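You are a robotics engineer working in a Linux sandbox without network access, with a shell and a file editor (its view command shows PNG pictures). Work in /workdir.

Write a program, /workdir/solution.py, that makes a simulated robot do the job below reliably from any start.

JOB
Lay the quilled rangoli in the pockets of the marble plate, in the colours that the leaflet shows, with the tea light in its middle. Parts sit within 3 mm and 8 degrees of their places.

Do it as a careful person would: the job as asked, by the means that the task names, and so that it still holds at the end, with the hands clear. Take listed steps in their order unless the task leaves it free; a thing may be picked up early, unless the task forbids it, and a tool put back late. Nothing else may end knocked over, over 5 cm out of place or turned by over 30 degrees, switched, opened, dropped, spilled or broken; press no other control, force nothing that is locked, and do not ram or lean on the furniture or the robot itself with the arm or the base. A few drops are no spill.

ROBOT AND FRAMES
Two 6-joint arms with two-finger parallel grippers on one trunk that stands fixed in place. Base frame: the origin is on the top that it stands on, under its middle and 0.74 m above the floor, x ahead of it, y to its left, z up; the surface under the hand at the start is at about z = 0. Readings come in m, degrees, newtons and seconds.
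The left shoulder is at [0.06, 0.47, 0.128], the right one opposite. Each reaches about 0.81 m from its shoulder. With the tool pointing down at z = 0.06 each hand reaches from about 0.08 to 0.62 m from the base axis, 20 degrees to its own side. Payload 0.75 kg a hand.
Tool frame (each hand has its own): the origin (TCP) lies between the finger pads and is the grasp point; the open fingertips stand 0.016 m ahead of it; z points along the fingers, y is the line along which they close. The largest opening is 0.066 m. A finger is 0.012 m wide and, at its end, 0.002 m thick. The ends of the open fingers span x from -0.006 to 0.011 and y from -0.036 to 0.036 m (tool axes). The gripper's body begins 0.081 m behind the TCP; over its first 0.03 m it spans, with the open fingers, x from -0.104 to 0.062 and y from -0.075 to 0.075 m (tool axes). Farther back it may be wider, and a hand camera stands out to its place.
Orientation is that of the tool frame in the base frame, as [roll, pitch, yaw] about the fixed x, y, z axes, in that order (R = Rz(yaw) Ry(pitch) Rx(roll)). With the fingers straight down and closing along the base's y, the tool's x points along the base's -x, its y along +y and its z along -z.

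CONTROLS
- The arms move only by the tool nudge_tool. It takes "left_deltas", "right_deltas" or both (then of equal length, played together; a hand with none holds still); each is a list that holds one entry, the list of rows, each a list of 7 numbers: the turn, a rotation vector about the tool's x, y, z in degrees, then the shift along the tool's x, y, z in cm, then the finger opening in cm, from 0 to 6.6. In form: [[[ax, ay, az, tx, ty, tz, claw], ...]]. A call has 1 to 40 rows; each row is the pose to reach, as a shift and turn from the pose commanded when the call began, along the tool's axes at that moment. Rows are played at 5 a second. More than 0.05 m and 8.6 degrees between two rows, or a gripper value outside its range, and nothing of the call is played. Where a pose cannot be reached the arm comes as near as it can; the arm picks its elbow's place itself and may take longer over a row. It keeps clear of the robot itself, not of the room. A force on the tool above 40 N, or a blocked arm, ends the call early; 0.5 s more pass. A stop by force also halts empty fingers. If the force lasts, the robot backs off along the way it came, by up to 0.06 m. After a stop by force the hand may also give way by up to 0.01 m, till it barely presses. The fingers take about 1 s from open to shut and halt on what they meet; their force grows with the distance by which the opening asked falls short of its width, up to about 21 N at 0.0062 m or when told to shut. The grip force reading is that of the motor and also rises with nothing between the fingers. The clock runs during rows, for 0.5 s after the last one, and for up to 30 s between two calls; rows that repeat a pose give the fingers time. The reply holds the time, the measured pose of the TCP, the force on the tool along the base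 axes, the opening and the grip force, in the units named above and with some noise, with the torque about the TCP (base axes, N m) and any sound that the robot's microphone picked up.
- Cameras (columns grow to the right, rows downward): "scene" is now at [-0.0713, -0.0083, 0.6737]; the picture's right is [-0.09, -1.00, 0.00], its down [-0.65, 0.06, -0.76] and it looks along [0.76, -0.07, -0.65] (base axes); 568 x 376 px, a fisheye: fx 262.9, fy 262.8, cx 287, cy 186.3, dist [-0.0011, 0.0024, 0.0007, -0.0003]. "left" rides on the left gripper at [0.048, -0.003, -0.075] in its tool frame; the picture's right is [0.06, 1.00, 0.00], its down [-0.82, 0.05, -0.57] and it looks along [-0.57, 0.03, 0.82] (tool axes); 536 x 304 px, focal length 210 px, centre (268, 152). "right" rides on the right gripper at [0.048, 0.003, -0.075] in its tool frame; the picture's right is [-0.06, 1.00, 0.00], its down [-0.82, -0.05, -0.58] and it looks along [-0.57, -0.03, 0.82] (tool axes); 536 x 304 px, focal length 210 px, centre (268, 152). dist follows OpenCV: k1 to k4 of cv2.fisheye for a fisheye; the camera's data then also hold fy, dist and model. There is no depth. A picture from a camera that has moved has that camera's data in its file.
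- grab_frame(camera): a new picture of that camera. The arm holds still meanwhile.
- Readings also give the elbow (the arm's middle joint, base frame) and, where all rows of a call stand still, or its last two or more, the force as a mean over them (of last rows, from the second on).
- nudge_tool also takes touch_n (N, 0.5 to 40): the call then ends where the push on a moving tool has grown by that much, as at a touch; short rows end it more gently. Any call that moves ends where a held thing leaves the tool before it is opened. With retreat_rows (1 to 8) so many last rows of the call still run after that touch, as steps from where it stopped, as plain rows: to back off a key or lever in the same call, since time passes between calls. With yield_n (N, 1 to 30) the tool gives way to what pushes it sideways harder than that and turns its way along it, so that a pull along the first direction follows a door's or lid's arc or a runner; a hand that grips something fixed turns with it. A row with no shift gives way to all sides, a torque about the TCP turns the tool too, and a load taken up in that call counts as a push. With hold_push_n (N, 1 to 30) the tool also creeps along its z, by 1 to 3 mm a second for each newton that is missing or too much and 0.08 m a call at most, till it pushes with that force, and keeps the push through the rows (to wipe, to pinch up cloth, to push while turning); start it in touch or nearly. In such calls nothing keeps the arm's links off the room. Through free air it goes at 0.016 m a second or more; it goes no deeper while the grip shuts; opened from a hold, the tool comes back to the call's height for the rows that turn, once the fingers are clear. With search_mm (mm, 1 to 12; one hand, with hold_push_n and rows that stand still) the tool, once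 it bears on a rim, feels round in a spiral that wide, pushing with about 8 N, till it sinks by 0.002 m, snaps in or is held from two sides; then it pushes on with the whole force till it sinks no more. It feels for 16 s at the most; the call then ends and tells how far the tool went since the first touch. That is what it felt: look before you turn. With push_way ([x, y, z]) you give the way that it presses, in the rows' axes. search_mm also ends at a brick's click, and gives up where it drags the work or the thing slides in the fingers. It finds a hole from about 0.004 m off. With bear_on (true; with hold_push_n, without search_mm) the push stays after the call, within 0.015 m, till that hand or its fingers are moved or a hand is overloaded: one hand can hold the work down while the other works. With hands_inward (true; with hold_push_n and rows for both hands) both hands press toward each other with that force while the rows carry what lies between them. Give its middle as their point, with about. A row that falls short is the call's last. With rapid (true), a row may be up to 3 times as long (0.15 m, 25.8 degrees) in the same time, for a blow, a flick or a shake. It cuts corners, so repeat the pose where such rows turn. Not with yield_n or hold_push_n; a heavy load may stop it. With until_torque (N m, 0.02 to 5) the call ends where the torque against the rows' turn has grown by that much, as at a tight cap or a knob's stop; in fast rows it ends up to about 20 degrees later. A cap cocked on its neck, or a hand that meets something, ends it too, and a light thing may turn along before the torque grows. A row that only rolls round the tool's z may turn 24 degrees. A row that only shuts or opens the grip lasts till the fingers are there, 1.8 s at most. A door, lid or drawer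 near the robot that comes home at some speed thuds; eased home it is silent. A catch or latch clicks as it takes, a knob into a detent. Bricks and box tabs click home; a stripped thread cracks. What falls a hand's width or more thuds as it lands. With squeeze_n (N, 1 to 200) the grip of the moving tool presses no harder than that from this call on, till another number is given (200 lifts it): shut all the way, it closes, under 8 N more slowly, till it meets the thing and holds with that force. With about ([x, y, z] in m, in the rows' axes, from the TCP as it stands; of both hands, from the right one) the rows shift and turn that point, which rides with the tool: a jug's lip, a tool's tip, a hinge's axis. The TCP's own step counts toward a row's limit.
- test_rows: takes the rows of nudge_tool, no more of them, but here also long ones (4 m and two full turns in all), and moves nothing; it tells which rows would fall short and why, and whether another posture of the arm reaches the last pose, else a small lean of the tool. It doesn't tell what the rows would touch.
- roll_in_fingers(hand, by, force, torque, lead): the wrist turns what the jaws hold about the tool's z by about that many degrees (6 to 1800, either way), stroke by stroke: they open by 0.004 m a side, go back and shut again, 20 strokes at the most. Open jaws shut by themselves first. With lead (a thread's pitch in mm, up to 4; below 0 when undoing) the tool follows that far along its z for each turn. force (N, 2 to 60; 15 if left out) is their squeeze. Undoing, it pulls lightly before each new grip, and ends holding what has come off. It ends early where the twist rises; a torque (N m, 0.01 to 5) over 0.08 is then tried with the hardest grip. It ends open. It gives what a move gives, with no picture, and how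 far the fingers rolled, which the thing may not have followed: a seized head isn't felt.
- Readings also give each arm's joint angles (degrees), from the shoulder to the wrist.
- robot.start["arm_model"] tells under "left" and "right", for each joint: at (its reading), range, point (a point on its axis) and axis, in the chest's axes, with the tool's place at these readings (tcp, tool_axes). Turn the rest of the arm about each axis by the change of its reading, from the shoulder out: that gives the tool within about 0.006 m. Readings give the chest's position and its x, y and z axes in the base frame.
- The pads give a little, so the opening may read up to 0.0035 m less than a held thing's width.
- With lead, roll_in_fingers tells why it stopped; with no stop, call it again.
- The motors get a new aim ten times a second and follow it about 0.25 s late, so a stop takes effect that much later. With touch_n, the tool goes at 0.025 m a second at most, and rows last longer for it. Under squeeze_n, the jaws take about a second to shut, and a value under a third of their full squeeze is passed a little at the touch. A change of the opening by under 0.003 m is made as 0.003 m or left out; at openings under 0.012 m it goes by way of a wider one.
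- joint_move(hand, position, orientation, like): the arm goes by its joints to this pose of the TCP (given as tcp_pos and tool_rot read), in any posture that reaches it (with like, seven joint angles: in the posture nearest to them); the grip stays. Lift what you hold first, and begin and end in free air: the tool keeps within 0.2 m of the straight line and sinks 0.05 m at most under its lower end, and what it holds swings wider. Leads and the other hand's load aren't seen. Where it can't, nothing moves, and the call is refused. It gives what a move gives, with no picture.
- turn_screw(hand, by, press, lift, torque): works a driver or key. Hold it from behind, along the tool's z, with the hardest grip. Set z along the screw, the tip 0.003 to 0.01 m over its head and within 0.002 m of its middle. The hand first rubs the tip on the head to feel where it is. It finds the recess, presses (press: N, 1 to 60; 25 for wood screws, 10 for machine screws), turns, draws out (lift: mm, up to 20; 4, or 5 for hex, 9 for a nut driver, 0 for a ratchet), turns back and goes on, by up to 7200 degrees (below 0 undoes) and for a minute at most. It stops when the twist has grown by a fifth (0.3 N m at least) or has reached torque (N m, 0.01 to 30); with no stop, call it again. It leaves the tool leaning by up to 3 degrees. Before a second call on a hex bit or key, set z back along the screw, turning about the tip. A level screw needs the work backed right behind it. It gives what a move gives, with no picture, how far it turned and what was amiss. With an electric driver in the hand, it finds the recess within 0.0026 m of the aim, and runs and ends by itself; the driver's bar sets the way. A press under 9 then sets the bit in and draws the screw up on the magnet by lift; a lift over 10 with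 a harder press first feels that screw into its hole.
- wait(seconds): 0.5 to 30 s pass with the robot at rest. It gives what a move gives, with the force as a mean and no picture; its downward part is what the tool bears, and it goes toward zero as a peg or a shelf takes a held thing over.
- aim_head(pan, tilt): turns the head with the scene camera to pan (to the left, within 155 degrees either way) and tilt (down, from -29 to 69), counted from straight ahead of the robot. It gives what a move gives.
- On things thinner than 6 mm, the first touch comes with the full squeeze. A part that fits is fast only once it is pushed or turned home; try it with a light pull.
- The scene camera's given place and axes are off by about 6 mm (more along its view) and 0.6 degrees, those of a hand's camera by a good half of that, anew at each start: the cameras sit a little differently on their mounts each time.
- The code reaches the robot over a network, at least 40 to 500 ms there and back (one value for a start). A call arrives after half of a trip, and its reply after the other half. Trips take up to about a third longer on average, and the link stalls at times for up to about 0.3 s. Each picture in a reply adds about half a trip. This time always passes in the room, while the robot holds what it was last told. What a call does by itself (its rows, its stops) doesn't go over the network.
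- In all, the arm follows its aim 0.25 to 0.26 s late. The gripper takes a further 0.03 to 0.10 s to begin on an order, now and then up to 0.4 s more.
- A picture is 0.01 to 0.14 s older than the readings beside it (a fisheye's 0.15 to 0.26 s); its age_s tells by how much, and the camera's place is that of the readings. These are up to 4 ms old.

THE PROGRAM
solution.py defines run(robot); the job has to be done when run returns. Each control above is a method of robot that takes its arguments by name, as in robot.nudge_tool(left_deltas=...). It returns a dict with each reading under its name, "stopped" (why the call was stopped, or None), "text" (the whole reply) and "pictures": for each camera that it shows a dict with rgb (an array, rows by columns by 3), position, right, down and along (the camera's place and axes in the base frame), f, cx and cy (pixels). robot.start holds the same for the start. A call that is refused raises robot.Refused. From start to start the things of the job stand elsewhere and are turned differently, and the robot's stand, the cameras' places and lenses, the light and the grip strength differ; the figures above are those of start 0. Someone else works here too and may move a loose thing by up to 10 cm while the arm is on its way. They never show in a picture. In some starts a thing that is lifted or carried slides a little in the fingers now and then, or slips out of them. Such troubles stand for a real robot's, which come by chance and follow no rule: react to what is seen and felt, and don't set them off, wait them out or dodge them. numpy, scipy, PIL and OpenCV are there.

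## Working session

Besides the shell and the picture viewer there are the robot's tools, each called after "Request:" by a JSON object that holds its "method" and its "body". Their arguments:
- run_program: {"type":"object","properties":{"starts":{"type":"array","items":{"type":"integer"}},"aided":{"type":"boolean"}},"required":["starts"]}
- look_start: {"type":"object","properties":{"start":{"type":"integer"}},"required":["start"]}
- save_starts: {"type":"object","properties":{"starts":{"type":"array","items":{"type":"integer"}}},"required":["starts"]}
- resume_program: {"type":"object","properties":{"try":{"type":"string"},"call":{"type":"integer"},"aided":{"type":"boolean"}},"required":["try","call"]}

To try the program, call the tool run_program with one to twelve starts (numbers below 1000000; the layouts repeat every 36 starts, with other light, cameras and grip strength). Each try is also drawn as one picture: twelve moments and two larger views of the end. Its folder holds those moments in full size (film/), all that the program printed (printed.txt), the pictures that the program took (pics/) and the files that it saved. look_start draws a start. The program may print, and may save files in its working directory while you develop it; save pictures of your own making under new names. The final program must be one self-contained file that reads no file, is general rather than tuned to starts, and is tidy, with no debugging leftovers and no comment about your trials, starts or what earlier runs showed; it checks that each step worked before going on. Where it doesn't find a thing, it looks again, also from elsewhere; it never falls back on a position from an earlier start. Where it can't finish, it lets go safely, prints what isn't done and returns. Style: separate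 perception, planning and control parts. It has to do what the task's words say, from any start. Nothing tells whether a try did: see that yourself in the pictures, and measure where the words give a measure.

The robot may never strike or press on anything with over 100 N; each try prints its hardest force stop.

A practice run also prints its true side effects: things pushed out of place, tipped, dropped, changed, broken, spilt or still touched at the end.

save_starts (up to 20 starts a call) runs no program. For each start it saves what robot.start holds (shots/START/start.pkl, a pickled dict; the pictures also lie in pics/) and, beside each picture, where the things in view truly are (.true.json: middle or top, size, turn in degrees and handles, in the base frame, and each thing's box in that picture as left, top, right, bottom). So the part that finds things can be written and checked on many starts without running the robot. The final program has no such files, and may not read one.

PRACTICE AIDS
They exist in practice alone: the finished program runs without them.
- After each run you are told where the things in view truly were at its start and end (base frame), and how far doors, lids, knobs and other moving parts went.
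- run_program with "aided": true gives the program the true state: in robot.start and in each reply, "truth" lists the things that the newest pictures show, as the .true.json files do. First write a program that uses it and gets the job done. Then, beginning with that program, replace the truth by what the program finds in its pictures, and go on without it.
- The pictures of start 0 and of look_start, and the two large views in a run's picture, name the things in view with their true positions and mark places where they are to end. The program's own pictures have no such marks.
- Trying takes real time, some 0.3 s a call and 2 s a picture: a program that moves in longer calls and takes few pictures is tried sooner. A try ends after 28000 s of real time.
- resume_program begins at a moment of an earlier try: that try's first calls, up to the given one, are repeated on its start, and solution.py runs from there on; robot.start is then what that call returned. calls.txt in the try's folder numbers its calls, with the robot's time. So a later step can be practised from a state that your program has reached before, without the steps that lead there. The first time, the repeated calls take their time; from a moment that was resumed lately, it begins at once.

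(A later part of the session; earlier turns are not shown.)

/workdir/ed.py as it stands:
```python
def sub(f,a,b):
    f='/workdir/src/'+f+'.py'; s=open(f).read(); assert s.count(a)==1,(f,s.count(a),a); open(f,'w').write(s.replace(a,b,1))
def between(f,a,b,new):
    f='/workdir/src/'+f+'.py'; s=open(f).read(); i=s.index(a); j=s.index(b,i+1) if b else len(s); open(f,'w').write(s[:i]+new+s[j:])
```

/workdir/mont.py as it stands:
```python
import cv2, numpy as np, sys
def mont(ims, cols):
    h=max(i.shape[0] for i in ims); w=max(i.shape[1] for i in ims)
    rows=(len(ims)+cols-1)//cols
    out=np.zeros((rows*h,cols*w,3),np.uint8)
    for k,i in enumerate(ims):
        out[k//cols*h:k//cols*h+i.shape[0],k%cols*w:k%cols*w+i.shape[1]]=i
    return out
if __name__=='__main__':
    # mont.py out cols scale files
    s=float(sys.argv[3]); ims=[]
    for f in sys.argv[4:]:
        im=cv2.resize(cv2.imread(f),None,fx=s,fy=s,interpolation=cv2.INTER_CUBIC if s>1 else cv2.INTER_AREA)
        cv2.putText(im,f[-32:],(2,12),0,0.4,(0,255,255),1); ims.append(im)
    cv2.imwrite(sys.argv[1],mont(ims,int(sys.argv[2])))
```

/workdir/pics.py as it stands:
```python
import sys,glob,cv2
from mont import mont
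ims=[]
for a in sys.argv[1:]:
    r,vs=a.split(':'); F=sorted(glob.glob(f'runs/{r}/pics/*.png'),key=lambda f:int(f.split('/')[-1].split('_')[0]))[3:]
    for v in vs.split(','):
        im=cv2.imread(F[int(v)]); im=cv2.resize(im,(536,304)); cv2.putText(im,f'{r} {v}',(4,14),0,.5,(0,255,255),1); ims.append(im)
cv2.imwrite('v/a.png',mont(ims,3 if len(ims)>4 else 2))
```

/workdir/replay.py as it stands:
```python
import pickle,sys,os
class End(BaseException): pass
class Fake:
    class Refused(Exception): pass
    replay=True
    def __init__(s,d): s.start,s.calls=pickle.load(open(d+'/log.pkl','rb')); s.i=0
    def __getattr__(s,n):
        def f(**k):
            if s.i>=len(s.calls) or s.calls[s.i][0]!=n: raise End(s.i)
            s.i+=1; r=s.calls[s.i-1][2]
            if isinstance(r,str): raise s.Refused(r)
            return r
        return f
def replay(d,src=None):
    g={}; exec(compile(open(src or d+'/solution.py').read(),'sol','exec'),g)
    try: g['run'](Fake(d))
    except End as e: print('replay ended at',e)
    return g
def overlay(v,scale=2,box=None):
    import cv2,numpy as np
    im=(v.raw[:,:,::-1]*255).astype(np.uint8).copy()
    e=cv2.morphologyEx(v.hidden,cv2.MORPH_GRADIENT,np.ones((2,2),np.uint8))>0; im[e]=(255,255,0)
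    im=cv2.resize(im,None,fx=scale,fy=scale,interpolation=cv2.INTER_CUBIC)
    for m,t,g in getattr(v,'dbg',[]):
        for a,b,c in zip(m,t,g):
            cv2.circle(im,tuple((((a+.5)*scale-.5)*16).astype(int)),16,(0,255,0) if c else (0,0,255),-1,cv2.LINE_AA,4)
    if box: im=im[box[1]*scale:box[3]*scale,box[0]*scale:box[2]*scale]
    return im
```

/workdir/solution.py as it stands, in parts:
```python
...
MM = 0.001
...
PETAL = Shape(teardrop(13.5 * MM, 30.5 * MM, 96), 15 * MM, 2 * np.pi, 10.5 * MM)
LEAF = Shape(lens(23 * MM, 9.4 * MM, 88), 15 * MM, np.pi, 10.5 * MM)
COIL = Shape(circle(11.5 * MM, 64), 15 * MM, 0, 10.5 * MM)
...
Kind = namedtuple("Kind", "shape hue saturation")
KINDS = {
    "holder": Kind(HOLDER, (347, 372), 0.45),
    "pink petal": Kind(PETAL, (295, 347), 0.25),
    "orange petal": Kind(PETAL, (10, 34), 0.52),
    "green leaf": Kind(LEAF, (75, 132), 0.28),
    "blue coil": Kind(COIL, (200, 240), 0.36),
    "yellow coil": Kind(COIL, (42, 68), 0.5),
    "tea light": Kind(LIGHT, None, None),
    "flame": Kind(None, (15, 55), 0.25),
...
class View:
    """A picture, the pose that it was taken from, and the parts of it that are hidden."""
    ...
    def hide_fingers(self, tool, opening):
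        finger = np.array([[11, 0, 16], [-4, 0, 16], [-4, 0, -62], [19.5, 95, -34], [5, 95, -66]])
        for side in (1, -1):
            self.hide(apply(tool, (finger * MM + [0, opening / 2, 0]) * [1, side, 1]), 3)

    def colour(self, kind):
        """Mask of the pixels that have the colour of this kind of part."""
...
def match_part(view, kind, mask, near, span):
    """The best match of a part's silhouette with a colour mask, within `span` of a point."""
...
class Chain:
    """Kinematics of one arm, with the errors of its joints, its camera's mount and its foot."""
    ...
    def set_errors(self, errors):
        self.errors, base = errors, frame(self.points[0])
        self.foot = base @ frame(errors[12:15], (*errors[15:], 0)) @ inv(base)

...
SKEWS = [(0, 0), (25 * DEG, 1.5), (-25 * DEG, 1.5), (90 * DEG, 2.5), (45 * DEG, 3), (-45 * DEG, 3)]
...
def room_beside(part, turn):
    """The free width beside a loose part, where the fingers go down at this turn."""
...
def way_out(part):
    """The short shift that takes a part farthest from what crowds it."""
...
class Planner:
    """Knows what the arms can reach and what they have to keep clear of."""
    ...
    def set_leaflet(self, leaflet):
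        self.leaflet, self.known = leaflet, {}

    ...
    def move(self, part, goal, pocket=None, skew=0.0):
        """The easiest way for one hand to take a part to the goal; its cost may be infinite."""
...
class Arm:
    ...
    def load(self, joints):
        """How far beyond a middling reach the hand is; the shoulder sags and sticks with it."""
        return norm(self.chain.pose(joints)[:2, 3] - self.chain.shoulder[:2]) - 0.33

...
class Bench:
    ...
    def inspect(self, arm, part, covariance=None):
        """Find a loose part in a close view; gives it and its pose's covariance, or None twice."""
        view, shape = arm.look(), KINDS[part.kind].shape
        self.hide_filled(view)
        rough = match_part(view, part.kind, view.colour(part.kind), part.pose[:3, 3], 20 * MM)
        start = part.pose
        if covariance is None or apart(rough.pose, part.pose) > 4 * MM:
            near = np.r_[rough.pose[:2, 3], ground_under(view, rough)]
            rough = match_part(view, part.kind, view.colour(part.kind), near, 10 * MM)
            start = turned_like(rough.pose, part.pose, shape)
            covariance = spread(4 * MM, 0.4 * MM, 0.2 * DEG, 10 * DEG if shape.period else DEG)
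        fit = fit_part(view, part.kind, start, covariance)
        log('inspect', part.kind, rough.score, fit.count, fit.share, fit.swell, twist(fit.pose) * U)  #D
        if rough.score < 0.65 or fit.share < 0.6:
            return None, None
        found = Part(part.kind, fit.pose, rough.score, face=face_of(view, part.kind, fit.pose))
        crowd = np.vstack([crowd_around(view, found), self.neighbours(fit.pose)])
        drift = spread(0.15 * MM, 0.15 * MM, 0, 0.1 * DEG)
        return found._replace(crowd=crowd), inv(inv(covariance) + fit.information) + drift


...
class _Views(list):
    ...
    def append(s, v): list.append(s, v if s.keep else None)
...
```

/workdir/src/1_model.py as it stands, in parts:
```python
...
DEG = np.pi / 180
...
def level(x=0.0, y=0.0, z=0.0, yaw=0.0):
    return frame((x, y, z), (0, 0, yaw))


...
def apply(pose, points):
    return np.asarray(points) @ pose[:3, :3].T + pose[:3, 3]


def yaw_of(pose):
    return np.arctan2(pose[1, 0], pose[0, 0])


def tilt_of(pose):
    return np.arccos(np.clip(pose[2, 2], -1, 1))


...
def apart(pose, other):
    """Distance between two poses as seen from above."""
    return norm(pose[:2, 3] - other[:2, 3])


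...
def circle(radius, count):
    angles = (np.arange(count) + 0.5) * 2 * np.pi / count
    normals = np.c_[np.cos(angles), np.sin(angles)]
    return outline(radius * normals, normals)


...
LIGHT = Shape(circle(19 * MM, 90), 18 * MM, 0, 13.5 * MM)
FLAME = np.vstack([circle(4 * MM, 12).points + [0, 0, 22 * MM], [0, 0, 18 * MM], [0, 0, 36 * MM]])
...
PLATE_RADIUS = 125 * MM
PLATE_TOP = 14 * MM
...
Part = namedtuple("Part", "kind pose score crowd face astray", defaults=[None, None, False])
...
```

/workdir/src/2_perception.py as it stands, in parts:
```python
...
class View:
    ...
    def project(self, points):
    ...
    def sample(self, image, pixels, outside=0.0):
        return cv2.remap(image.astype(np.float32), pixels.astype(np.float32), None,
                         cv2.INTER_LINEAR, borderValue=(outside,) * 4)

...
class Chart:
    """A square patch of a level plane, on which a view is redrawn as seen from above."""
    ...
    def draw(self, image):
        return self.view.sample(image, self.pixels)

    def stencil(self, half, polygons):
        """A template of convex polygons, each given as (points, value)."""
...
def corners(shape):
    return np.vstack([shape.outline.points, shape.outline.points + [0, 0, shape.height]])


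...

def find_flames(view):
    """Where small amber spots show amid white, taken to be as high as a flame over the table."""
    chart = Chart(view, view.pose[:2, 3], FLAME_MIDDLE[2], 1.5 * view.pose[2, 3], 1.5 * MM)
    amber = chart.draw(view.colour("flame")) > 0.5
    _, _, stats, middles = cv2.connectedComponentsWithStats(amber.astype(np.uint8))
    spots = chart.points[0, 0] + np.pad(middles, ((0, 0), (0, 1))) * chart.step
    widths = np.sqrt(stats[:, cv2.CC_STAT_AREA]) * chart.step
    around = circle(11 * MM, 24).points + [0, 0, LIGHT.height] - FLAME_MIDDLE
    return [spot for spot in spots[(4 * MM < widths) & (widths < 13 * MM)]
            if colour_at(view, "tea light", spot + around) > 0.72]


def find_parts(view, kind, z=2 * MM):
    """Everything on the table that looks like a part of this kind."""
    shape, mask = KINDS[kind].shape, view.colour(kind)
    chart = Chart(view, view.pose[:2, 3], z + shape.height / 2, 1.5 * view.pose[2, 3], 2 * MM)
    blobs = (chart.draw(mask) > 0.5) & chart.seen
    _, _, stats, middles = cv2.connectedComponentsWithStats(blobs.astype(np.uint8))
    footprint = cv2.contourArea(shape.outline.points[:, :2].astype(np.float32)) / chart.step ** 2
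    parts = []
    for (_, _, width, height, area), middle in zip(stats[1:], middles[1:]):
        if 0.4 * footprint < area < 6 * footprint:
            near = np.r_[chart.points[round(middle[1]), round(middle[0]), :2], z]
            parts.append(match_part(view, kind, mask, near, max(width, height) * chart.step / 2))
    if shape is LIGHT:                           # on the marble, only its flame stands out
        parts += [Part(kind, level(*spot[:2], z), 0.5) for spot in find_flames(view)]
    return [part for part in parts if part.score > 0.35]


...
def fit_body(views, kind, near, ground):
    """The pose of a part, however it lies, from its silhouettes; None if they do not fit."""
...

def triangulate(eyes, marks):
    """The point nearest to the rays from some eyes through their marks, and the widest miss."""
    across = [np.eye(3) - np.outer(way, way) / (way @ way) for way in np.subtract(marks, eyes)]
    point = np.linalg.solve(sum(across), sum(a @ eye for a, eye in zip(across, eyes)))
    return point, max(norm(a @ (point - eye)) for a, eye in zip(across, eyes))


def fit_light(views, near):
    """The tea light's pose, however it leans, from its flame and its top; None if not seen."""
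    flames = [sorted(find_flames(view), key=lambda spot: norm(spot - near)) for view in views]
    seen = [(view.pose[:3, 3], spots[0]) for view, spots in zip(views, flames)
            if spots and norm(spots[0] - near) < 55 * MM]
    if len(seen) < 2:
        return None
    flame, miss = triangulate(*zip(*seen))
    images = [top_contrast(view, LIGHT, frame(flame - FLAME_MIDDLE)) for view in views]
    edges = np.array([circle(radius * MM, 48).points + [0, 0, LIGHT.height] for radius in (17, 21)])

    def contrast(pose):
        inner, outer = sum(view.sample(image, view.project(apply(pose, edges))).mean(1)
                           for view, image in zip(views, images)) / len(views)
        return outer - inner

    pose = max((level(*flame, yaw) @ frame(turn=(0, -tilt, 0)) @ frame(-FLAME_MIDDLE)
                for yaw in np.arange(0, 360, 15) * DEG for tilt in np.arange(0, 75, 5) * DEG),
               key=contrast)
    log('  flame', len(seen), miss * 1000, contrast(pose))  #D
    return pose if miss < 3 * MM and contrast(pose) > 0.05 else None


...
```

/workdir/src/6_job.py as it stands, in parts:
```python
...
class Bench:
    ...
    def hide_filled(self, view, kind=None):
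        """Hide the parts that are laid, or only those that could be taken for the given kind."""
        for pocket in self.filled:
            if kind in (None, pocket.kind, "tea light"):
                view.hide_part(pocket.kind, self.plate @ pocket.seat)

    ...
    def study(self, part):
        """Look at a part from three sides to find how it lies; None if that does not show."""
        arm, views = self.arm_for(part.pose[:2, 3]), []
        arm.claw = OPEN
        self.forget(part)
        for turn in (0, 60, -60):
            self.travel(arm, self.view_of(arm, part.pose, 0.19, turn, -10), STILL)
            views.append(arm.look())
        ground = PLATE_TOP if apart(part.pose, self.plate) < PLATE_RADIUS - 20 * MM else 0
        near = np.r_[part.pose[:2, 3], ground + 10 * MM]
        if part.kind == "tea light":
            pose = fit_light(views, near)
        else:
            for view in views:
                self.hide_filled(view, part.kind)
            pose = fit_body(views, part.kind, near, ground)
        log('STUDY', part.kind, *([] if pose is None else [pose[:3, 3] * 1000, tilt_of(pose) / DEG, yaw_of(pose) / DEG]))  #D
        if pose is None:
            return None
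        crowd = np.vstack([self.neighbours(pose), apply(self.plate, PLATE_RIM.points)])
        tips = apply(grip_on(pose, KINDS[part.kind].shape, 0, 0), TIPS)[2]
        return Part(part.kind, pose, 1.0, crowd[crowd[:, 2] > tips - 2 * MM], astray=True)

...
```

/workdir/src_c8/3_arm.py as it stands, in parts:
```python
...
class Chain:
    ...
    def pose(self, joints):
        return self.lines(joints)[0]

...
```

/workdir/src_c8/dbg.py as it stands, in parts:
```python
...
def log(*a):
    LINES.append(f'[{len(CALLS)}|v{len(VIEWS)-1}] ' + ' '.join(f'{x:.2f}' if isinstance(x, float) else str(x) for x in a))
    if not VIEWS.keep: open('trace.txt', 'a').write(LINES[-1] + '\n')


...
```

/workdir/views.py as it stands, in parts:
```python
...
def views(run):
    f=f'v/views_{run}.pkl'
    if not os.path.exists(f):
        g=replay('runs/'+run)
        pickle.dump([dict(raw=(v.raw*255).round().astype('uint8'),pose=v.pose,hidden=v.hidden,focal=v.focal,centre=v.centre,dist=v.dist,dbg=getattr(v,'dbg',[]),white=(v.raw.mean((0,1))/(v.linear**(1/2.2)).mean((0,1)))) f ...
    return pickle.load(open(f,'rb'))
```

```bash
cd /workdir; cat > t76.py <<'E'
import glob,pickle,sys,numpy as np,cv2
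g={}; exec(open('solution.py').read().split('import pickle as _p')[0].split('import resource')[0],g)
g['log']=lambda *a:None
globals().update(g)
np.set_printoptions(precision=2,suppress=True,linewidth=200)
R=pickle.load(open('v/insp.pkl','rb'))
from collections import defaultdict
D=defaultdict(list)
ALT={'yellow coil':[((42,68),.5),((44,68),.44),((44,68),.4),((44,68),.35)],'orange petal':[((10,34),.52),((10,34),.48),((8,33),.46),((8,32),.42)],
'blue coil':[((200,240),.36),((200,240),.32),((200,240),.4)],'green leaf':[((75,132),.28),((75,135),.24),((75,135),.2)],'pink petal':[((295,347),.25),((295,347),.21),((295,347),.17)]}
for r in R:
    k=r['kind']
    if k not in ALT: continue
    v=View(r['view'],r['view']['pose'],r['white']); v.hide_fingers(r['tool'],r['opening']); sh=KINDS[k].shape
    for a in ALT[k]:
        KINDS[k]=Kind(sh,*a)
        D[k,a].append(match_part(v,k,v.colour(k),r['pose'][:3,3],5*MM).score)
for k,L in sorted(D.items()): print(k,np.percentile(L,(0,1,2,10,50,90)))
E
python3 t76.py
```

```text
('blue coil', ((200, 240), 0.32)) [0.73 0.74 0.76 0.83 0.93 0.95]
('blue coil', ((200, 240), 0.36)) [0.7  0.7  0.72 0.8  0.9  0.94]
('blue coil', ((200, 240), 0.4)) [0.66 0.67 0.69 0.78 0.87 0.92]
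('green leaf', ((75, 132), 0.28)) [0.72 0.77 0.78 0.81 0.86 0.9 ]
('green leaf', ((75, 135), 0.2)) [0.8  0.83 0.84 0.86 0.9  0.93]
('green leaf', ((75, 135), 0.24)) [0.79 0.82 0.83 0.85 0.89 0.92]
('orange petal', ((8, 32), 0.42)) [0.65 0.76 0.8  0.86 0.9  0.93]
('orange petal', ((8, 33), 0.46)) [0.67 0.77 0.81 0.83 0.89 0.92]
('orange petal', ((10, 34), 0.48)) [0.71 0.78 0.8  0.82 0.88 0.91]
('orange petal', ((10, 34), 0.52)) [0.7  0.73 0.75 0.79 0.85 0.88]
('pink petal', ((295, 347), 0.17)) [0.76 0.79 0.8  0.82 0.89 0.94]
('pink petal', ((295, 347), 0.21)) [0.75 0.8  0.81 0.84 0.89 0.93]
('pink petal', ((295, 347), 0.25)) [0.73 0.78 0.8  0.85 0.89 0.92]
('yellow coil', ((42, 68), 0.5)) [0.37 0.69 0.69 0.72 0.82 0.86]
('yellow coil', ((44, 68), 0.35)) [0.8  0.82 0.82 0.85 0.92 0.95]
('yellow coil', ((44, 68), 0.4)) [0.76 0.77 0.78 0.8  0.9  0.93]
('yellow coil', ((44, 68), 0.44)) [0.73 0.74 0.74 0.77 0.87 0.91]
```

```bash
cd /workdir; cat > e73.py <<'E'
from ed import *
between('1_model','    "pink petal": Kind(','    "tea light": Kind','''    "pink petal": Kind(PETAL, (295, 347), 0.22),
    "orange petal": Kind(PETAL, (10, 34), 0.48),
    "green leaf": Kind(LEAF, (75, 135), 0.23),
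    "blue coil": Kind(COIL, (200, 240), 0.33),
    "yellow coil": Kind(COIL, (44, 68), 0.38),
''')
sub('6_job','if rough.score < 0.65 or fit.share < 0.6:','if fit.share < 0.6 or rough.score + fit.share < 1.25:')
E
python3 e73.py; cat > getviews.py <<'E'
import sys,pickle,numpy as np
from replay import Fake,End
name=sys.argv[1]; d='runs/'+name
g={}; exec(compile(open(d+'/solution.py').read(),'sol','exec'),g)
out=[]; V=g['VIEWS']
type(V).append=lambda s,v:(list.append(s,None),out.append(dict(view=dict(rgb=(v.raw*255).round().astype(np.uint8),pose=v.pose,f=v.focal[0],cx=v.centre[0]+.5,cy=v.centre[1]+.5),white=np.median(v.raw/np.maximum(v.linear,1e-9)**(1/2.2),axis=(0,1)),scene=v.dist is not None,hidden=np.packbits(v.hidden))))
F=Fake(d); F.calls=F.calls[:int(sys.argv[2])]
try: g['run'](F)
except End: pass
pickle.dump(out,open(f'v/views_{name}.pkl','wb')); print(len(out))
E
python3 getviews.py 029_start76 340
```

```text
116
```

```bash
cd /workdir; cat > lib.py <<'E'
import glob,pickle,sys,numpy as np,cv2,time
parts=['1_model','2_perception','3_arm','4_planning','5_control','6_job']
g={}; exec(''.join(open(f'/workdir/src/{n}.py').read() for n in parts),g)
g['log']=lambda *a:None; g['U']=np.r_[[1000]*3,[180/np.pi]*3]
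globals().update(g)
np.set_printoptions(precision=2,suppress=True,linewidth=200)
def mk(r):
    v=View(r['view'],r['view']['pose'],r['white'])
    v.hidden=np.unpackbits(r['hidden'])[:v.hidden.size].reshape(v.hidden.shape); return v
E
cat > t77.py <<'E'
from lib import *
L=pickle.load(open('v/views_029_start76.pkl','rb'))
def like(view,points):
    amber=view.sample(cv2.blur(view.colour('flame').astype(np.float32),(3,3)),view.project(points))
    ring=circle(10*MM,16).points-[0,0,5*MM]; w=view.colour('tea light')
    return amber*np.mean([view.sample(w,view.project(points+o)) for o in ring],axis=0)
for n in list(range(3,9))+list(range(12,18))+list(range(21,27))+list(range(36,64))+[10,11,19]:
    if L[n]['scene']: continue
    v=mk(L[n]); t=time.time()
    c=Chart(v,(0.292,-0.102),0.04,0.16,1.5*MM); s=like(v,c.points); out=[]
    for _ in range(3):
        i,j=np.unravel_index(s.argmax(),s.shape); out.append(f'{s[i,j]:.2f}@{c.points[i,j,:2]*1000}'); s[max(i-12,0):i+12,max(j-12,0):j+12]=0
    print(n,*out,round(time.time()-t,2))
E
python3 t77.py
```

```text
3 1.00@[ 329.5 -174. ] 0.69@[325.  -76.5] 0.60@[358.  -43.5] 0.12
4 0.67@[391. -36.] 0.56@[ 340. -210.] 0.49@[419.5 -70.5] 0.14
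5 0.99@[ 332.5 -174. ] 0.77@[ 338.5 -198. ] 0.74@[ 254.5 -105. ] 0.15
6 1.00@[ 337. -168.] 0.69@[ 310. -153.] 0.69@[ 206.5 -121.5] 0.11
7 1.00@[ 328.  -163.5] 0.67@[359.5 -60. ] 0.62@[ 263.5 -121.5] 0.08
8 0.96@[ 340. -174.] 0.81@[ 331.  -196.5] 0.72@[ 301.  -142.5] 0.12
12 0.89@[ 191.5 -193.5] 0.71@[ 253. -102.] 0.65@[ 307.  -145.5] 0.11
13 0.69@[ 314.5 -147. ] 0.69@[323.5 -75. ] 0.62@[356.5 -42. ] 0.09
14 1.00@[ 185.5 -193.5] 0.69@[ 244. -102.] 0.68@[ 299.5 -142.5] 0.07
15 1.00@[ 182.5 -201. ] 0.69@[ 184. -126.] 0.65@[ 209.5 -127.5] 0.08
16 0.92@[ 190. -198.] 0.69@[ 202.  -127.5] 0.63@[ 304. -189.] 0.09
17 1.00@[ 182.5 -196.5] 0.68@[ 173.5 -111. ] 0.66@[ 293.5 -198. ] 0.09
21 1.00@[ 253. -123.] 0.75@[317.5 -70.5] 0.63@[ 311.5 -142.5] 0.08
22 0.67@[325. -78.] 0.66@[ 316.  -148.5] 0.62@[ 337.  -205.5] 0.1
23 1.00@[ 254.5 -121.5] 0.73@[ 304.  -139.5] 0.71@[311.5 -69. ] 0.11
24 0.94@[ 256.  -118.5] 0.68@[ 199.  -115.5] 0.68@[ 308.5 -196.5] 0.12
25 0.94@[ 253. -120.] 0.69@[ 310. -150.] 0.69@[ 233.5 -117. ] 0.11
26 1.00@[ 256.  -121.5] 0.65@[386.5 -91.5] 0.64@[367.  -40.5] 0.11
36 1.00@[ 250. -123.] 0.75@[317.5 -70.5] 0.66@[ 310. -138.] 0.09
37 0.69@[325.  -76.5] 0.63@[ 316. -147.] 0.61@[ 347.5 -193.5] 0.08
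38 1.00@[ 251.5 -121.5] 0.72@[ 304.  -139.5] 0.71@[311.5 -69. ] 0.09
39 0.94@[ 253.  -118.5] 0.68@[ 194.5 -115.5] 0.67@[ 308.5 -196.5] 0.09
40 0.93@[ 250.  -118.5] 0.68@[ 310. -150.] 0.68@[ 230.5 -115.5] 0.08
41 1.00@[ 253.  -121.5] 0.64@[ 380.5 -138. ] 0.62@[367.  -40.5] 0.1
42 0.65@[ 326.5 -232.5] 0.11@[ 349.  -262.5] 0.06@[ 328.  -262.5] 0.1
43 0.34@[ 424. -150.] 0.25@[ 421. -171.] 0.16@[ 379. -249.] 0.1
44 0.65@[358.  -58.5] 0.62@[ 337.  -217.5] 0.59@[ 317.5 -156. ] 0.08
45 0.91@[ 250. -120.] 0.62@[ 196. -117.] 0.56@[ 325. -210.] 0.08
46 1.00@[ 253. -120.] 0.70@[ 299.5 -141. ] 0.63@[310. -69.] 0.09
47 1.00@[ 253.  -121.5] 0.68@[308.5 -64.5] 0.67@[452.5  51. ] 0.09
48 1.00@[ 250. -123.] 0.75@[316. -66.] 0.61@[200.5 -78. ] 0.13
49 0.68@[ 316. -150.] 0.65@[361.  -46.5] 0.61@[328.  -82.5] 0.1
50 0.44@[422.5 -90. ] 0.38@[ 427.  -118.5] 0.31@[ 395.5 -220.5] 0.1
51 0.00@[ 131.5 -262.5] 0.00@[ 131.5 -262.5] 0.00@[ 131.5 -262.5] 0.09
52 0.00@[ 131.5 -262.5] 0.00@[ 131.5 -262.5] 0.00@[ 131.5 -262.5] 0.09
53 0.00@[ 131.5 -262.5] 0.00@[ 131.5 -262.5] 0.00@[ 131.5 -262.5] 0.13
54 0.00@[ 131.5 -262.5] 0.00@[ 131.5 -262.5] 0.00@[ 131.5 -262.5] 0.16
55 0.03@[419.5  33. ] 0.00@[ 131.5 -262.5] 0.00@[ 131.5 -262.5] 0.17
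56 0.20@[431.5 -54. ] 0.20@[430.   19.5] 0.16@[433.   0.] 0.16
57 0.69@[185.5 -64.5] 0.60@[ 364. -168.] 0.52@[340.   3.] 0.16
58 0.63@[305.5 -60. ] 0.62@[331.   -7.5] 0.60@[452.5  55.5] 0.16
59 0.69@[316. -60.] 0.62@[326.5 -30. ] 0.62@[343.  -9.] 0.16
60 0.45@[419.5 -99. ] 0.43@[421. -63.] 0.38@[452.5 -79.5] 0.15
61 0.00@[ 131.5 -262.5] 0.00@[ 131.5 -262.5] 0.00@[ 131.5 -262.5] 0.15
62 0.00@[ 131.5 -262.5] 0.00@[ 131.5 -262.5] 0.00@[ 131.5 -262.5] 0.15
63 0.00@[ 131.5 -262.5] 0.00@[ 131.5 -262.5] 0.00@[ 131.5 -262.5] 0.15
10 0.63@[ 206.5 -115.5] 0.62@[ 187.  -109.5] 0.50@[ 232.  -109.5] 0.16
11 0.69@[ 205. -120.] 0.50@[ 223.  -112.5] 0.34@[286.  -19.5] 0.16
19 0.68@[ 205.  -115.5] 0.62@[ 181.  -112.5] 0.50@[ 230.5 -109.5] 0.16
```

```bash
cd /workdir; cat > e74.py <<'E'
from ed import *
between('2_perception','def find_flames','def find_parts','''def find_flame(views, near, half, heights):
    """The point near another that looks most like a flame, amber amid white, and how much so."""
    rings = [(circle(radius * MM, 24).points, value) for radius, value in ((11, 1), (8, 0))]
    points, likeness = [], []
    for z, view in product(heights, views):
        flame, top = (Chart(view, near, z - below, half, 1.5 * MM) for below in (0, 5 * MM))
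        ring = top.stencil(12 * MM, rings)
        white = cv2.filter2D(top.draw(view.colour("tea light")), -1, ring / ring.sum())
        likeness.append(white * cv2.blur(flame.draw(view.colour("flame")), (3, 3)))
        points.append(flame.points)
    likeness = np.reshape(likeness, (len(heights), len(views), -1)).mean(1).ravel()
    points = np.reshape(points[::len(views)], (-1, 3))
    peak = norm(points - points[likeness.argmax()], axis=1) < 12 * MM
    return points[peak & (likeness >= likeness.max() - 0.1)].mean(0), likeness.max()


''')
sub('2_perception','''        parts += [Part(kind, level(*spot[:2], z), 0.5) for spot in find_flames(view)]
''','''        flame, likeness = find_flame([view], view.pose[:2, 3], view.pose[2, 3], [35 * MM])
        parts += [Part(kind, level(*flame[:2], z), 0.5)] if likeness > 0.84 else []
''')
between('2_perception','def triangulate','def fit_light','')
between('2_perception','    flames = [sorted(find_flames','    images = [top_contrast','''    flame, likeness = find_flame(views, near, 45 * MM, np.arange(14, 68, 2) * MM)
''')
sub('2_perception','''    log('  flame', len(seen), miss * 1000, contrast(pose))  #D
    return pose if miss < 3 * MM and contrast(pose) > 0.05 else None
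''','''    log('  flame', likeness, contrast(pose))  #D
    return pose if likeness > 0.7 and contrast(pose) > 0.06 else None
''')
E
python3 e74.py; cat > t78.py <<'E'
from lib import *
L=pickle.load(open('v/views_029_start76.pkl','rb'))
g['log']=print
from mont import mont
ims=[]
for n,near in ((6,(.328,-.171)),(15,(.188,-.196)),(24,(.257,-.121)),(31,(.118,-.188)),(39,(.255,-.121)),(39,(.31,-.15)),(6,(.25,-.1))):
    V=[mk(L[n+i]) for i in range(3)]; t=time.time()
    p=fit_light(V,np.r_[near,0.024]); print(n,None if p is None else (p[:3,3]*1000,tilt_of(p)/DEG,yaw_of(p)/DEG),round(time.time()-t,2))
    if p is not None:
        for v in V:
            im=cv2.resize((v.raw[:,:,::-1]*255).astype(np.uint8),None,fx=2,fy=2,interpolation=cv2.INTER_CUBIC)
            for q in v.project(apply(p,np.vstack([corners(LIGHT)[::2],FLAME[-1:]]))): cv2.circle(im,tuple((q*2+.5).round().astype(int)),1,(255,0,0),-1)
            ims.append(im[40:340,386:686])
cv2.imwrite('v/a.png',mont(ims,6))
for n in list(range(3,6))+list(range(12,15))+list(range(21,24))+list(range(36,39))+list(range(42,108)):
    if L[n]['scene']: continue
    v=mk(L[n]); f,s=find_flame([v],v.pose[:2,3],v.pose[2,3],[.035])
    if s>.72: print(n,round(float(s),2),f*1000)
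E
python3 t78.py
```

```text
  flame 0.97849363 0.1965141
6 (array([ 329.2 , -174.45,   25.91]), np.float64(4.999999999999992), np.float64(-120.00000000000001)) 1.37
  flame 0.9624074 0.11204494
15 (array([ 197.25, -184.81,   10.6 ]), np.float64(35.0), np.float64(44.99999999999999)) 1.02
  flame 0.9227554 0.21332248
24 (array([ 258.23, -128.43,   20.32]), np.float64(19.999999999999993), np.float64(-59.99999999999999)) 1.25
  flame 0.9960161 0.21959011
31 (array([ 118. , -188.8,    2. ]), np.float64(4.999999999999992), np.float64(-90.00000000000001)) 1.16
  flame 0.9385099 0.21892329
39 (array([ 255.26, -128.04,   20.14]), np.float64(19.999999999999993), np.float64(-59.99999999999999)) 1.12
  flame 0.4774133 0.015263483
39 None 1.31
  flame 0.37854743 0.0141688585
6 None 0.99
3 1.0 [ 329.01 -172.27   35.  ]
4 0.76 [670.63 -34.4   35.  ]
5 0.98 [ 333.39 -173.5    35.  ]
12 0.86 [ 189.46 -193.3    35.  ]
13 0.98 [ 559.24 -199.42   35.  ]
14 0.96 [ 186.23 -193.8    35.  ]
21 1.0 [ 252.58 -121.02   35.  ]
22 0.99 [ 550.81 -194.18   35.  ]
23 1.0 [ 255.71 -121.64   35.  ]
36 1.0 [ 249.12 -121.01   35.  ]
37 0.99 [ 552.84 -197.97   35.  ]
38 1.0 [ 252.32 -121.49   35.  ]
45 0.91 [ 251.98 -115.39   35.  ]
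46 1.0 [ 254.01 -120.67   35.  ]
47 0.99 [ 254.59 -122.87   35.  ]
48 1.0 [ 250.57 -124.15   35.  ]
49 1.0 [ 551.84 -182.4    35.  ]
59 0.9 [ 572.81 -254.6    35.  ]
71 0.87 [ 572.55 -255.02   35.  ]
79 0.92 [ 252.19 -116.02   35.  ]
80 0.98 [ 254.62 -120.38   35.  ]
81 0.98 [ 254.83 -123.9    35.  ]
82 1.0 [ 250.44 -124.3    35.  ]
83 0.98 [ 551.94 -181.69   35.  ]
88 1.0 [ 581.59 -137.91   35.  ]
89 0.94 [ 558.53 -150.52   35.  ]
90 0.97 [328.64   1.17  35.  ]
91 0.98 [ 253.41 -120.16   35.  ]
92 1.0 [ 254.05 -122.04   35.  ]
93 1.0 [ 248.92 -121.03   35.  ]
94 0.99 [ 591.71 -197.54   35.  ]
95 0.88 [545.8  -80.58  35.  ]
100 0.86 [516.63  57.16  35.  ]
101 0.74 [344.75   4.05  35.  ]
102 0.97 [ 253.64 -130.29   35.  ]
103 0.98 [ 254.45 -128.46   35.  ]
104 0.96 [ 249.89 -129.38   35.  ]
105 0.76 [ 597.52 -109.05   35.  ]
numpy/_core/fromnumeric.py:3860: RuntimeWarning: Mean of empty slice.
  return _methods._mean(a, axis=axis, dtype=dtype,
numpy/_core/_methods.py:136: RuntimeWarning: invalid value encountered in divide
  ret = um.true_divide(
```

View /workdir/v/a.png

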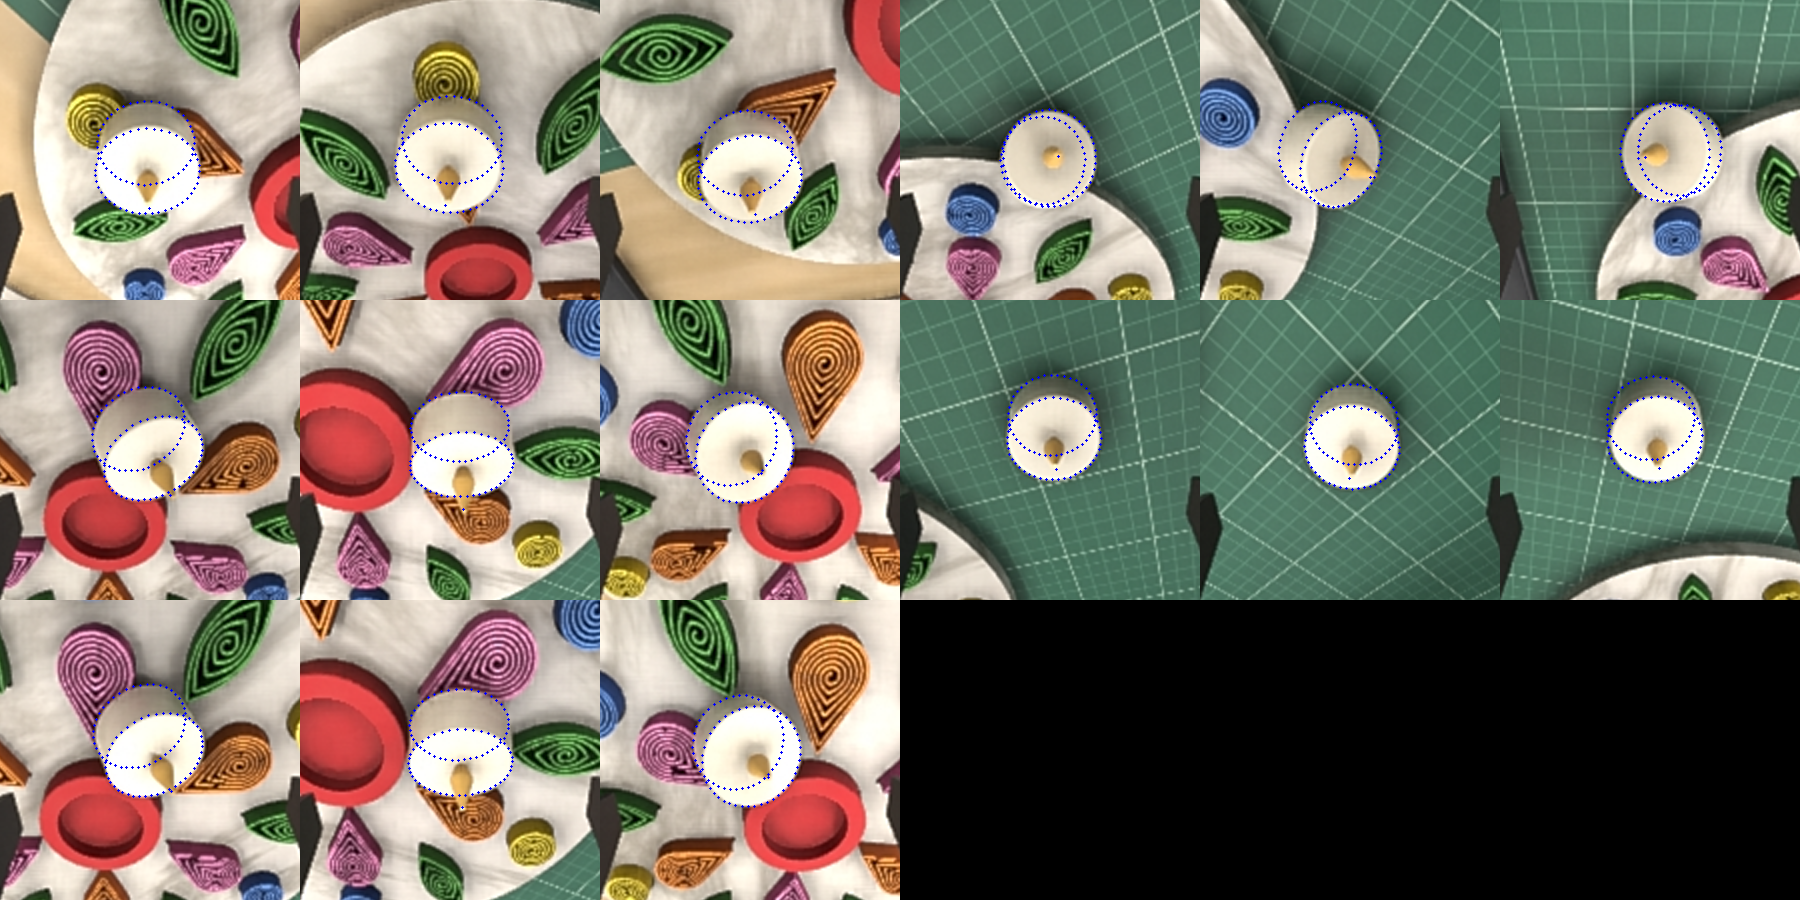

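```bash
cd /workdir; cat > e75.py <<'E'
from ed import *
sub('2_perception','''        likeness.append(white * cv2.blur(flame.draw(view.colour("flame")), (3, 3)))
''','''        likeness.append(white * flame.seen * cv2.blur(flame.draw(view.colour("flame")), (3, 3)))
''')
sub('2_perception','''np.arange(14, 68, 2) * MM)
''','''np.arange(14, 68, 2) * MM)
    if likeness < 0.7:
        return None
''')
sub('2_perception','if likeness > 0.7 and contrast(pose) > 0.06','if contrast(pose) > 0.06')
sub('6_job','if kind in (None, pocket.kind, "tea light"):','if kind in (None, pocket.kind):')
between('6_job','''        ground = PLATE_TOP if apart(part.pose, self.plate) < PLATE_RADIUS - 20''','''        log('STUDY\'''','''            self.hide_filled(views[-1], part.kind)
        ground = PLATE_TOP if apart(part.pose, self.plate) < PLATE_RADIUS - 20 * MM else 0
        near = np.r_[part.pose[:2, 3], ground + 10 * MM]
        pose = (fit_light(views, near) if part.kind == "tea light"
                else fit_body(views, part.kind, near, ground))
''')
E
python3 e75.py; grep -n -E "DRAW|RELAY|==|room" runs/028_start86/trace.txt | sed -n 1,40p | cut -c1-160
```

```text
28:[61|v25] == holder [ 450.37 -147.95    2.  ] pocket 0 right 6.76 -21.00 
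30:[63|v26] room 34.32
32:[65|v27] room 35.72
47:[82|v29] == pink petal [314.62 556.79   2.  ] pocket 2 left 0.04 0.00 
49:[85|v30] room 26.70
51:[87|v31] room 27.55
66:[103|v33] == pink petal [ 275.12 -109.7     2.  ] pocket 3 right 2.45 -8.00 
68:[106|v34] room 23.39
70:[108|v35] room 22.99
89:[128|v37] == pink petal [218.22 392.59   2.  ] pocket 1 None inf 0.00 
91:[132|v38] RELAY left 3.95 270.00 0.00
93:[134|v39] room 2.98
94:[134|v39] == pink petal [218.75 394.16  -0.  ] pocket 1 None inf 0.00 
96:[138|v40] RELAY left 11.96 270.00 0.00
98:[140|v41] room 2.96
100:[142|v42] room 2.73
101:[143|v42] DRAW None inf 0.00 0.00
136:[213|v76] == pink petal [218.54 393.47   2.  ] pocket 1 None inf 0.00 
138:[217|v77] RELAY left 3.95 270.00 0.00
140:[219|v78] room 2.98
141:[219|v78] == pink petal [218.53 394.38  -0.  ] pocket 1 None inf 0.00 
143:[223|v79] RELAY left 11.97 270.00 0.00
145:[225|v80] room 2.99
147:[227|v81] room 2.97
148:[228|v81] DRAW None inf 0.00 0.00
183:[298|v115] == pink petal [219.27 394.46   2.  ] pocket 1 None inf 0.00 
185:[302|v116] RELAY left 3.95 270.00 0.00
187:[304|v117] room 5.16
188:[304|v117] == pink petal [218.77 394.16  -0.01] pocket 1 None inf 0.00 
190:[308|v118] RELAY left 11.96 270.00 0.00
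192:[310|v119] room 2.97
194:[312|v120] room 2.72
195:[313|v120] DRAW None inf 0.00 0.00
230:[383|v154] == pink petal [218.68 393.51   2.  ] pocket 1 None inf 0.00 
232:[387|v155] RELAY left 3.95 270.00 0.00
234:[389|v156] room 3.94
235:[389|v156] == pink petal [218.58 394.12  -0.  ] pocket 1 None inf 0.00 
237:[393|v157] RELAY left 11.97 270.00 0.00
239:[395|v158] room 2.02
241:[397|v159] room 2.96
```

```bash
cd /workdir; python3 pics.py 028_start86:37,39,41,42; sed -n 86,102p runs/028_start86/trace.txt | cut -c1-200
```

```text
[127|v37] plate 410 0.99 -0.08 [-0.1   0.14 -0.11 -0.    0.02  0.07]
[127|v37]   face 0.71779597 [ 0.    0.58  0.15 -0.14 -0.12 -0.22]
[127|v37] CHECK pink petal [-0.03  0.62  0.15 -0.14 -0.12 -0.22] tilt 0.18
[128|v37] == pink petal [218.22 392.59   2.  ] pocket 1 None inf 0.00 
[132|v38] overview 0.82 [354. 102.  14.   0.   0.  -2.]
[132|v38] RELAY left 3.95 270.00 0.00
[134|v39] inspect pink petal 0.89 88 0.92 -0.00 [218.75 394.16  -0.    -0.03  -0.01  76.11]
[134|v39] room 2.98
[134|v39] == pink petal [218.75 394.16  -0.  ] pocket 1 None inf 0.00 
[138|v40] overview 0.82 [354. 102.  14.   0.   0.  -2.]
[138|v40] RELAY left 11.96 270.00 0.00
[140|v41] inspect pink petal 0.88 89 0.93 -0.01 [218.64 394.22  -0.     0.01  -0.04  76.34]
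[140|v41] room 2.96
[142|v42] inspect pink petal 0.88 81 0.84 0.35 [218.59 394.19  -0.07  -0.01  -0.07  76.28]
[142|v42] room 2.73
[143|v42] DRAW None inf 0.00 0.00
[145|v43] looked (0.26, np.float64(0.54))
```

View /workdir/v/a.png

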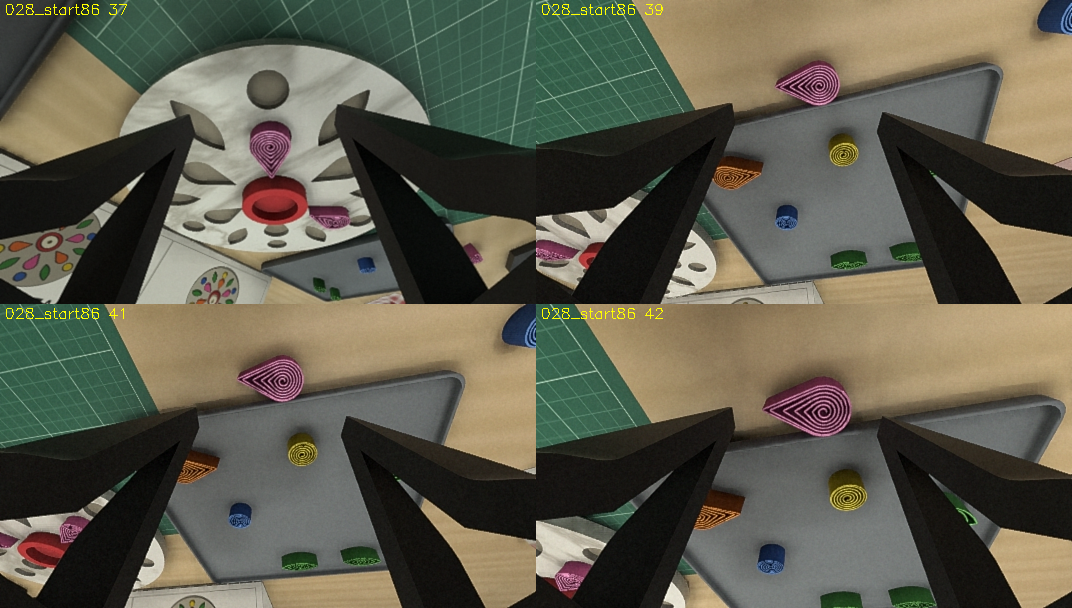

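```bash
cd /workdir; ls runs | grep -E "start(14|50|86)$"; for r in $(ls runs | grep -E "start(14|50)$"); do echo $r; grep -n -E "DRAW|RELAY|== pink|room|grip" runs/$r/trace.txt | sed -n 1,40p | cut -c1-130 | grep -A14 "None inf" | head -24; done; cat > t79.py <<'E'
import sys,pickle,numpy as np
from replay import Fake,End
d='runs/028_start86'
g={}; exec(compile(open(d+'/solution.py').read(),'sol','exec'),g)
type(g['VIEWS']).append=lambda s,v:list.append(s,None)
def dc(s,part):
    b=s.bench
    pickle.dump(dict(errors={h:c.errors for h,c in b.chains.items()},leaflet=b.planner.leaflet,plate=b.plate,part=(part.kind,part.pose,part.score,part.crowd),start=F.start),open('v/dc86.pkl','wb')); raise End
g['Job'].draw_clear=dc
F=Fake(d)
try: g['run'](F)
except End: pass
E
python3 t79.py; cat > t80.py <<'E'
from lib import *
S=pickle.load(open('v/dc86.pkl','rb'))
ch={h:Chain(S['start'],h) for h in('left','right')}
for h in ch: ch[h].set_errors(S['errors'][h])
P=Planner(ch); P.set_leaflet(S['leaflet']); part=Part(*S['part']); sh=way_out(part); print(sh[:2,3]*1000)
for skew,pen in SKEWS+[(70*DEG,0),(110*DEG,0)]:
    for goal in (part.pose,sh@part.pose):
        m=P.move(part,goal,skew=skew); print(round(skew/DEG),m.hand,round(m.cost,2),round(m.pick_turn/DEG),round(m.place_turn/DEG),round(m.lean/DEG),round(room_beside(part,m.pick_turn)*1000,1),end=' | ')
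    print()
E
python3 t80.py
```

```text
008_start14
009_start14
017_start14
028_start86
008_start14
009_start14
017_start14
[-16.   0.]
0 None inf 0 0 0 3.9 | 0 None inf 0 0 0 3.9 | 
25 left 12.93 205 205 21 3.4 | 25 left 15.06 205 205 21 3.4 | 
-25 left 19.39 -25 -25 21 3.8 | -25 None inf 0 0 0 3.9 | 
90 left 8.67 270 270 8 2.7 | 90 left 8.89 270 270 8 2.7 | 
45 left 9.11 225 225 8 3.2 | 45 left 10.26 225 225 15 3.2 | 
-45 left 13.51 -45 -45 21 -0.1 | -45 left 19.37 -45 -45 27 -0.1 | 
70 left 8.69 250 250 8 3.7 | 70 left 8.82 250 250 8 3.7 | 
110 left 9.11 290 290 8 -8.1 | 110 left 10.89 290 290 15 -8.1 | grep: runs/008_start14/trace.txt: No such file or directory
```

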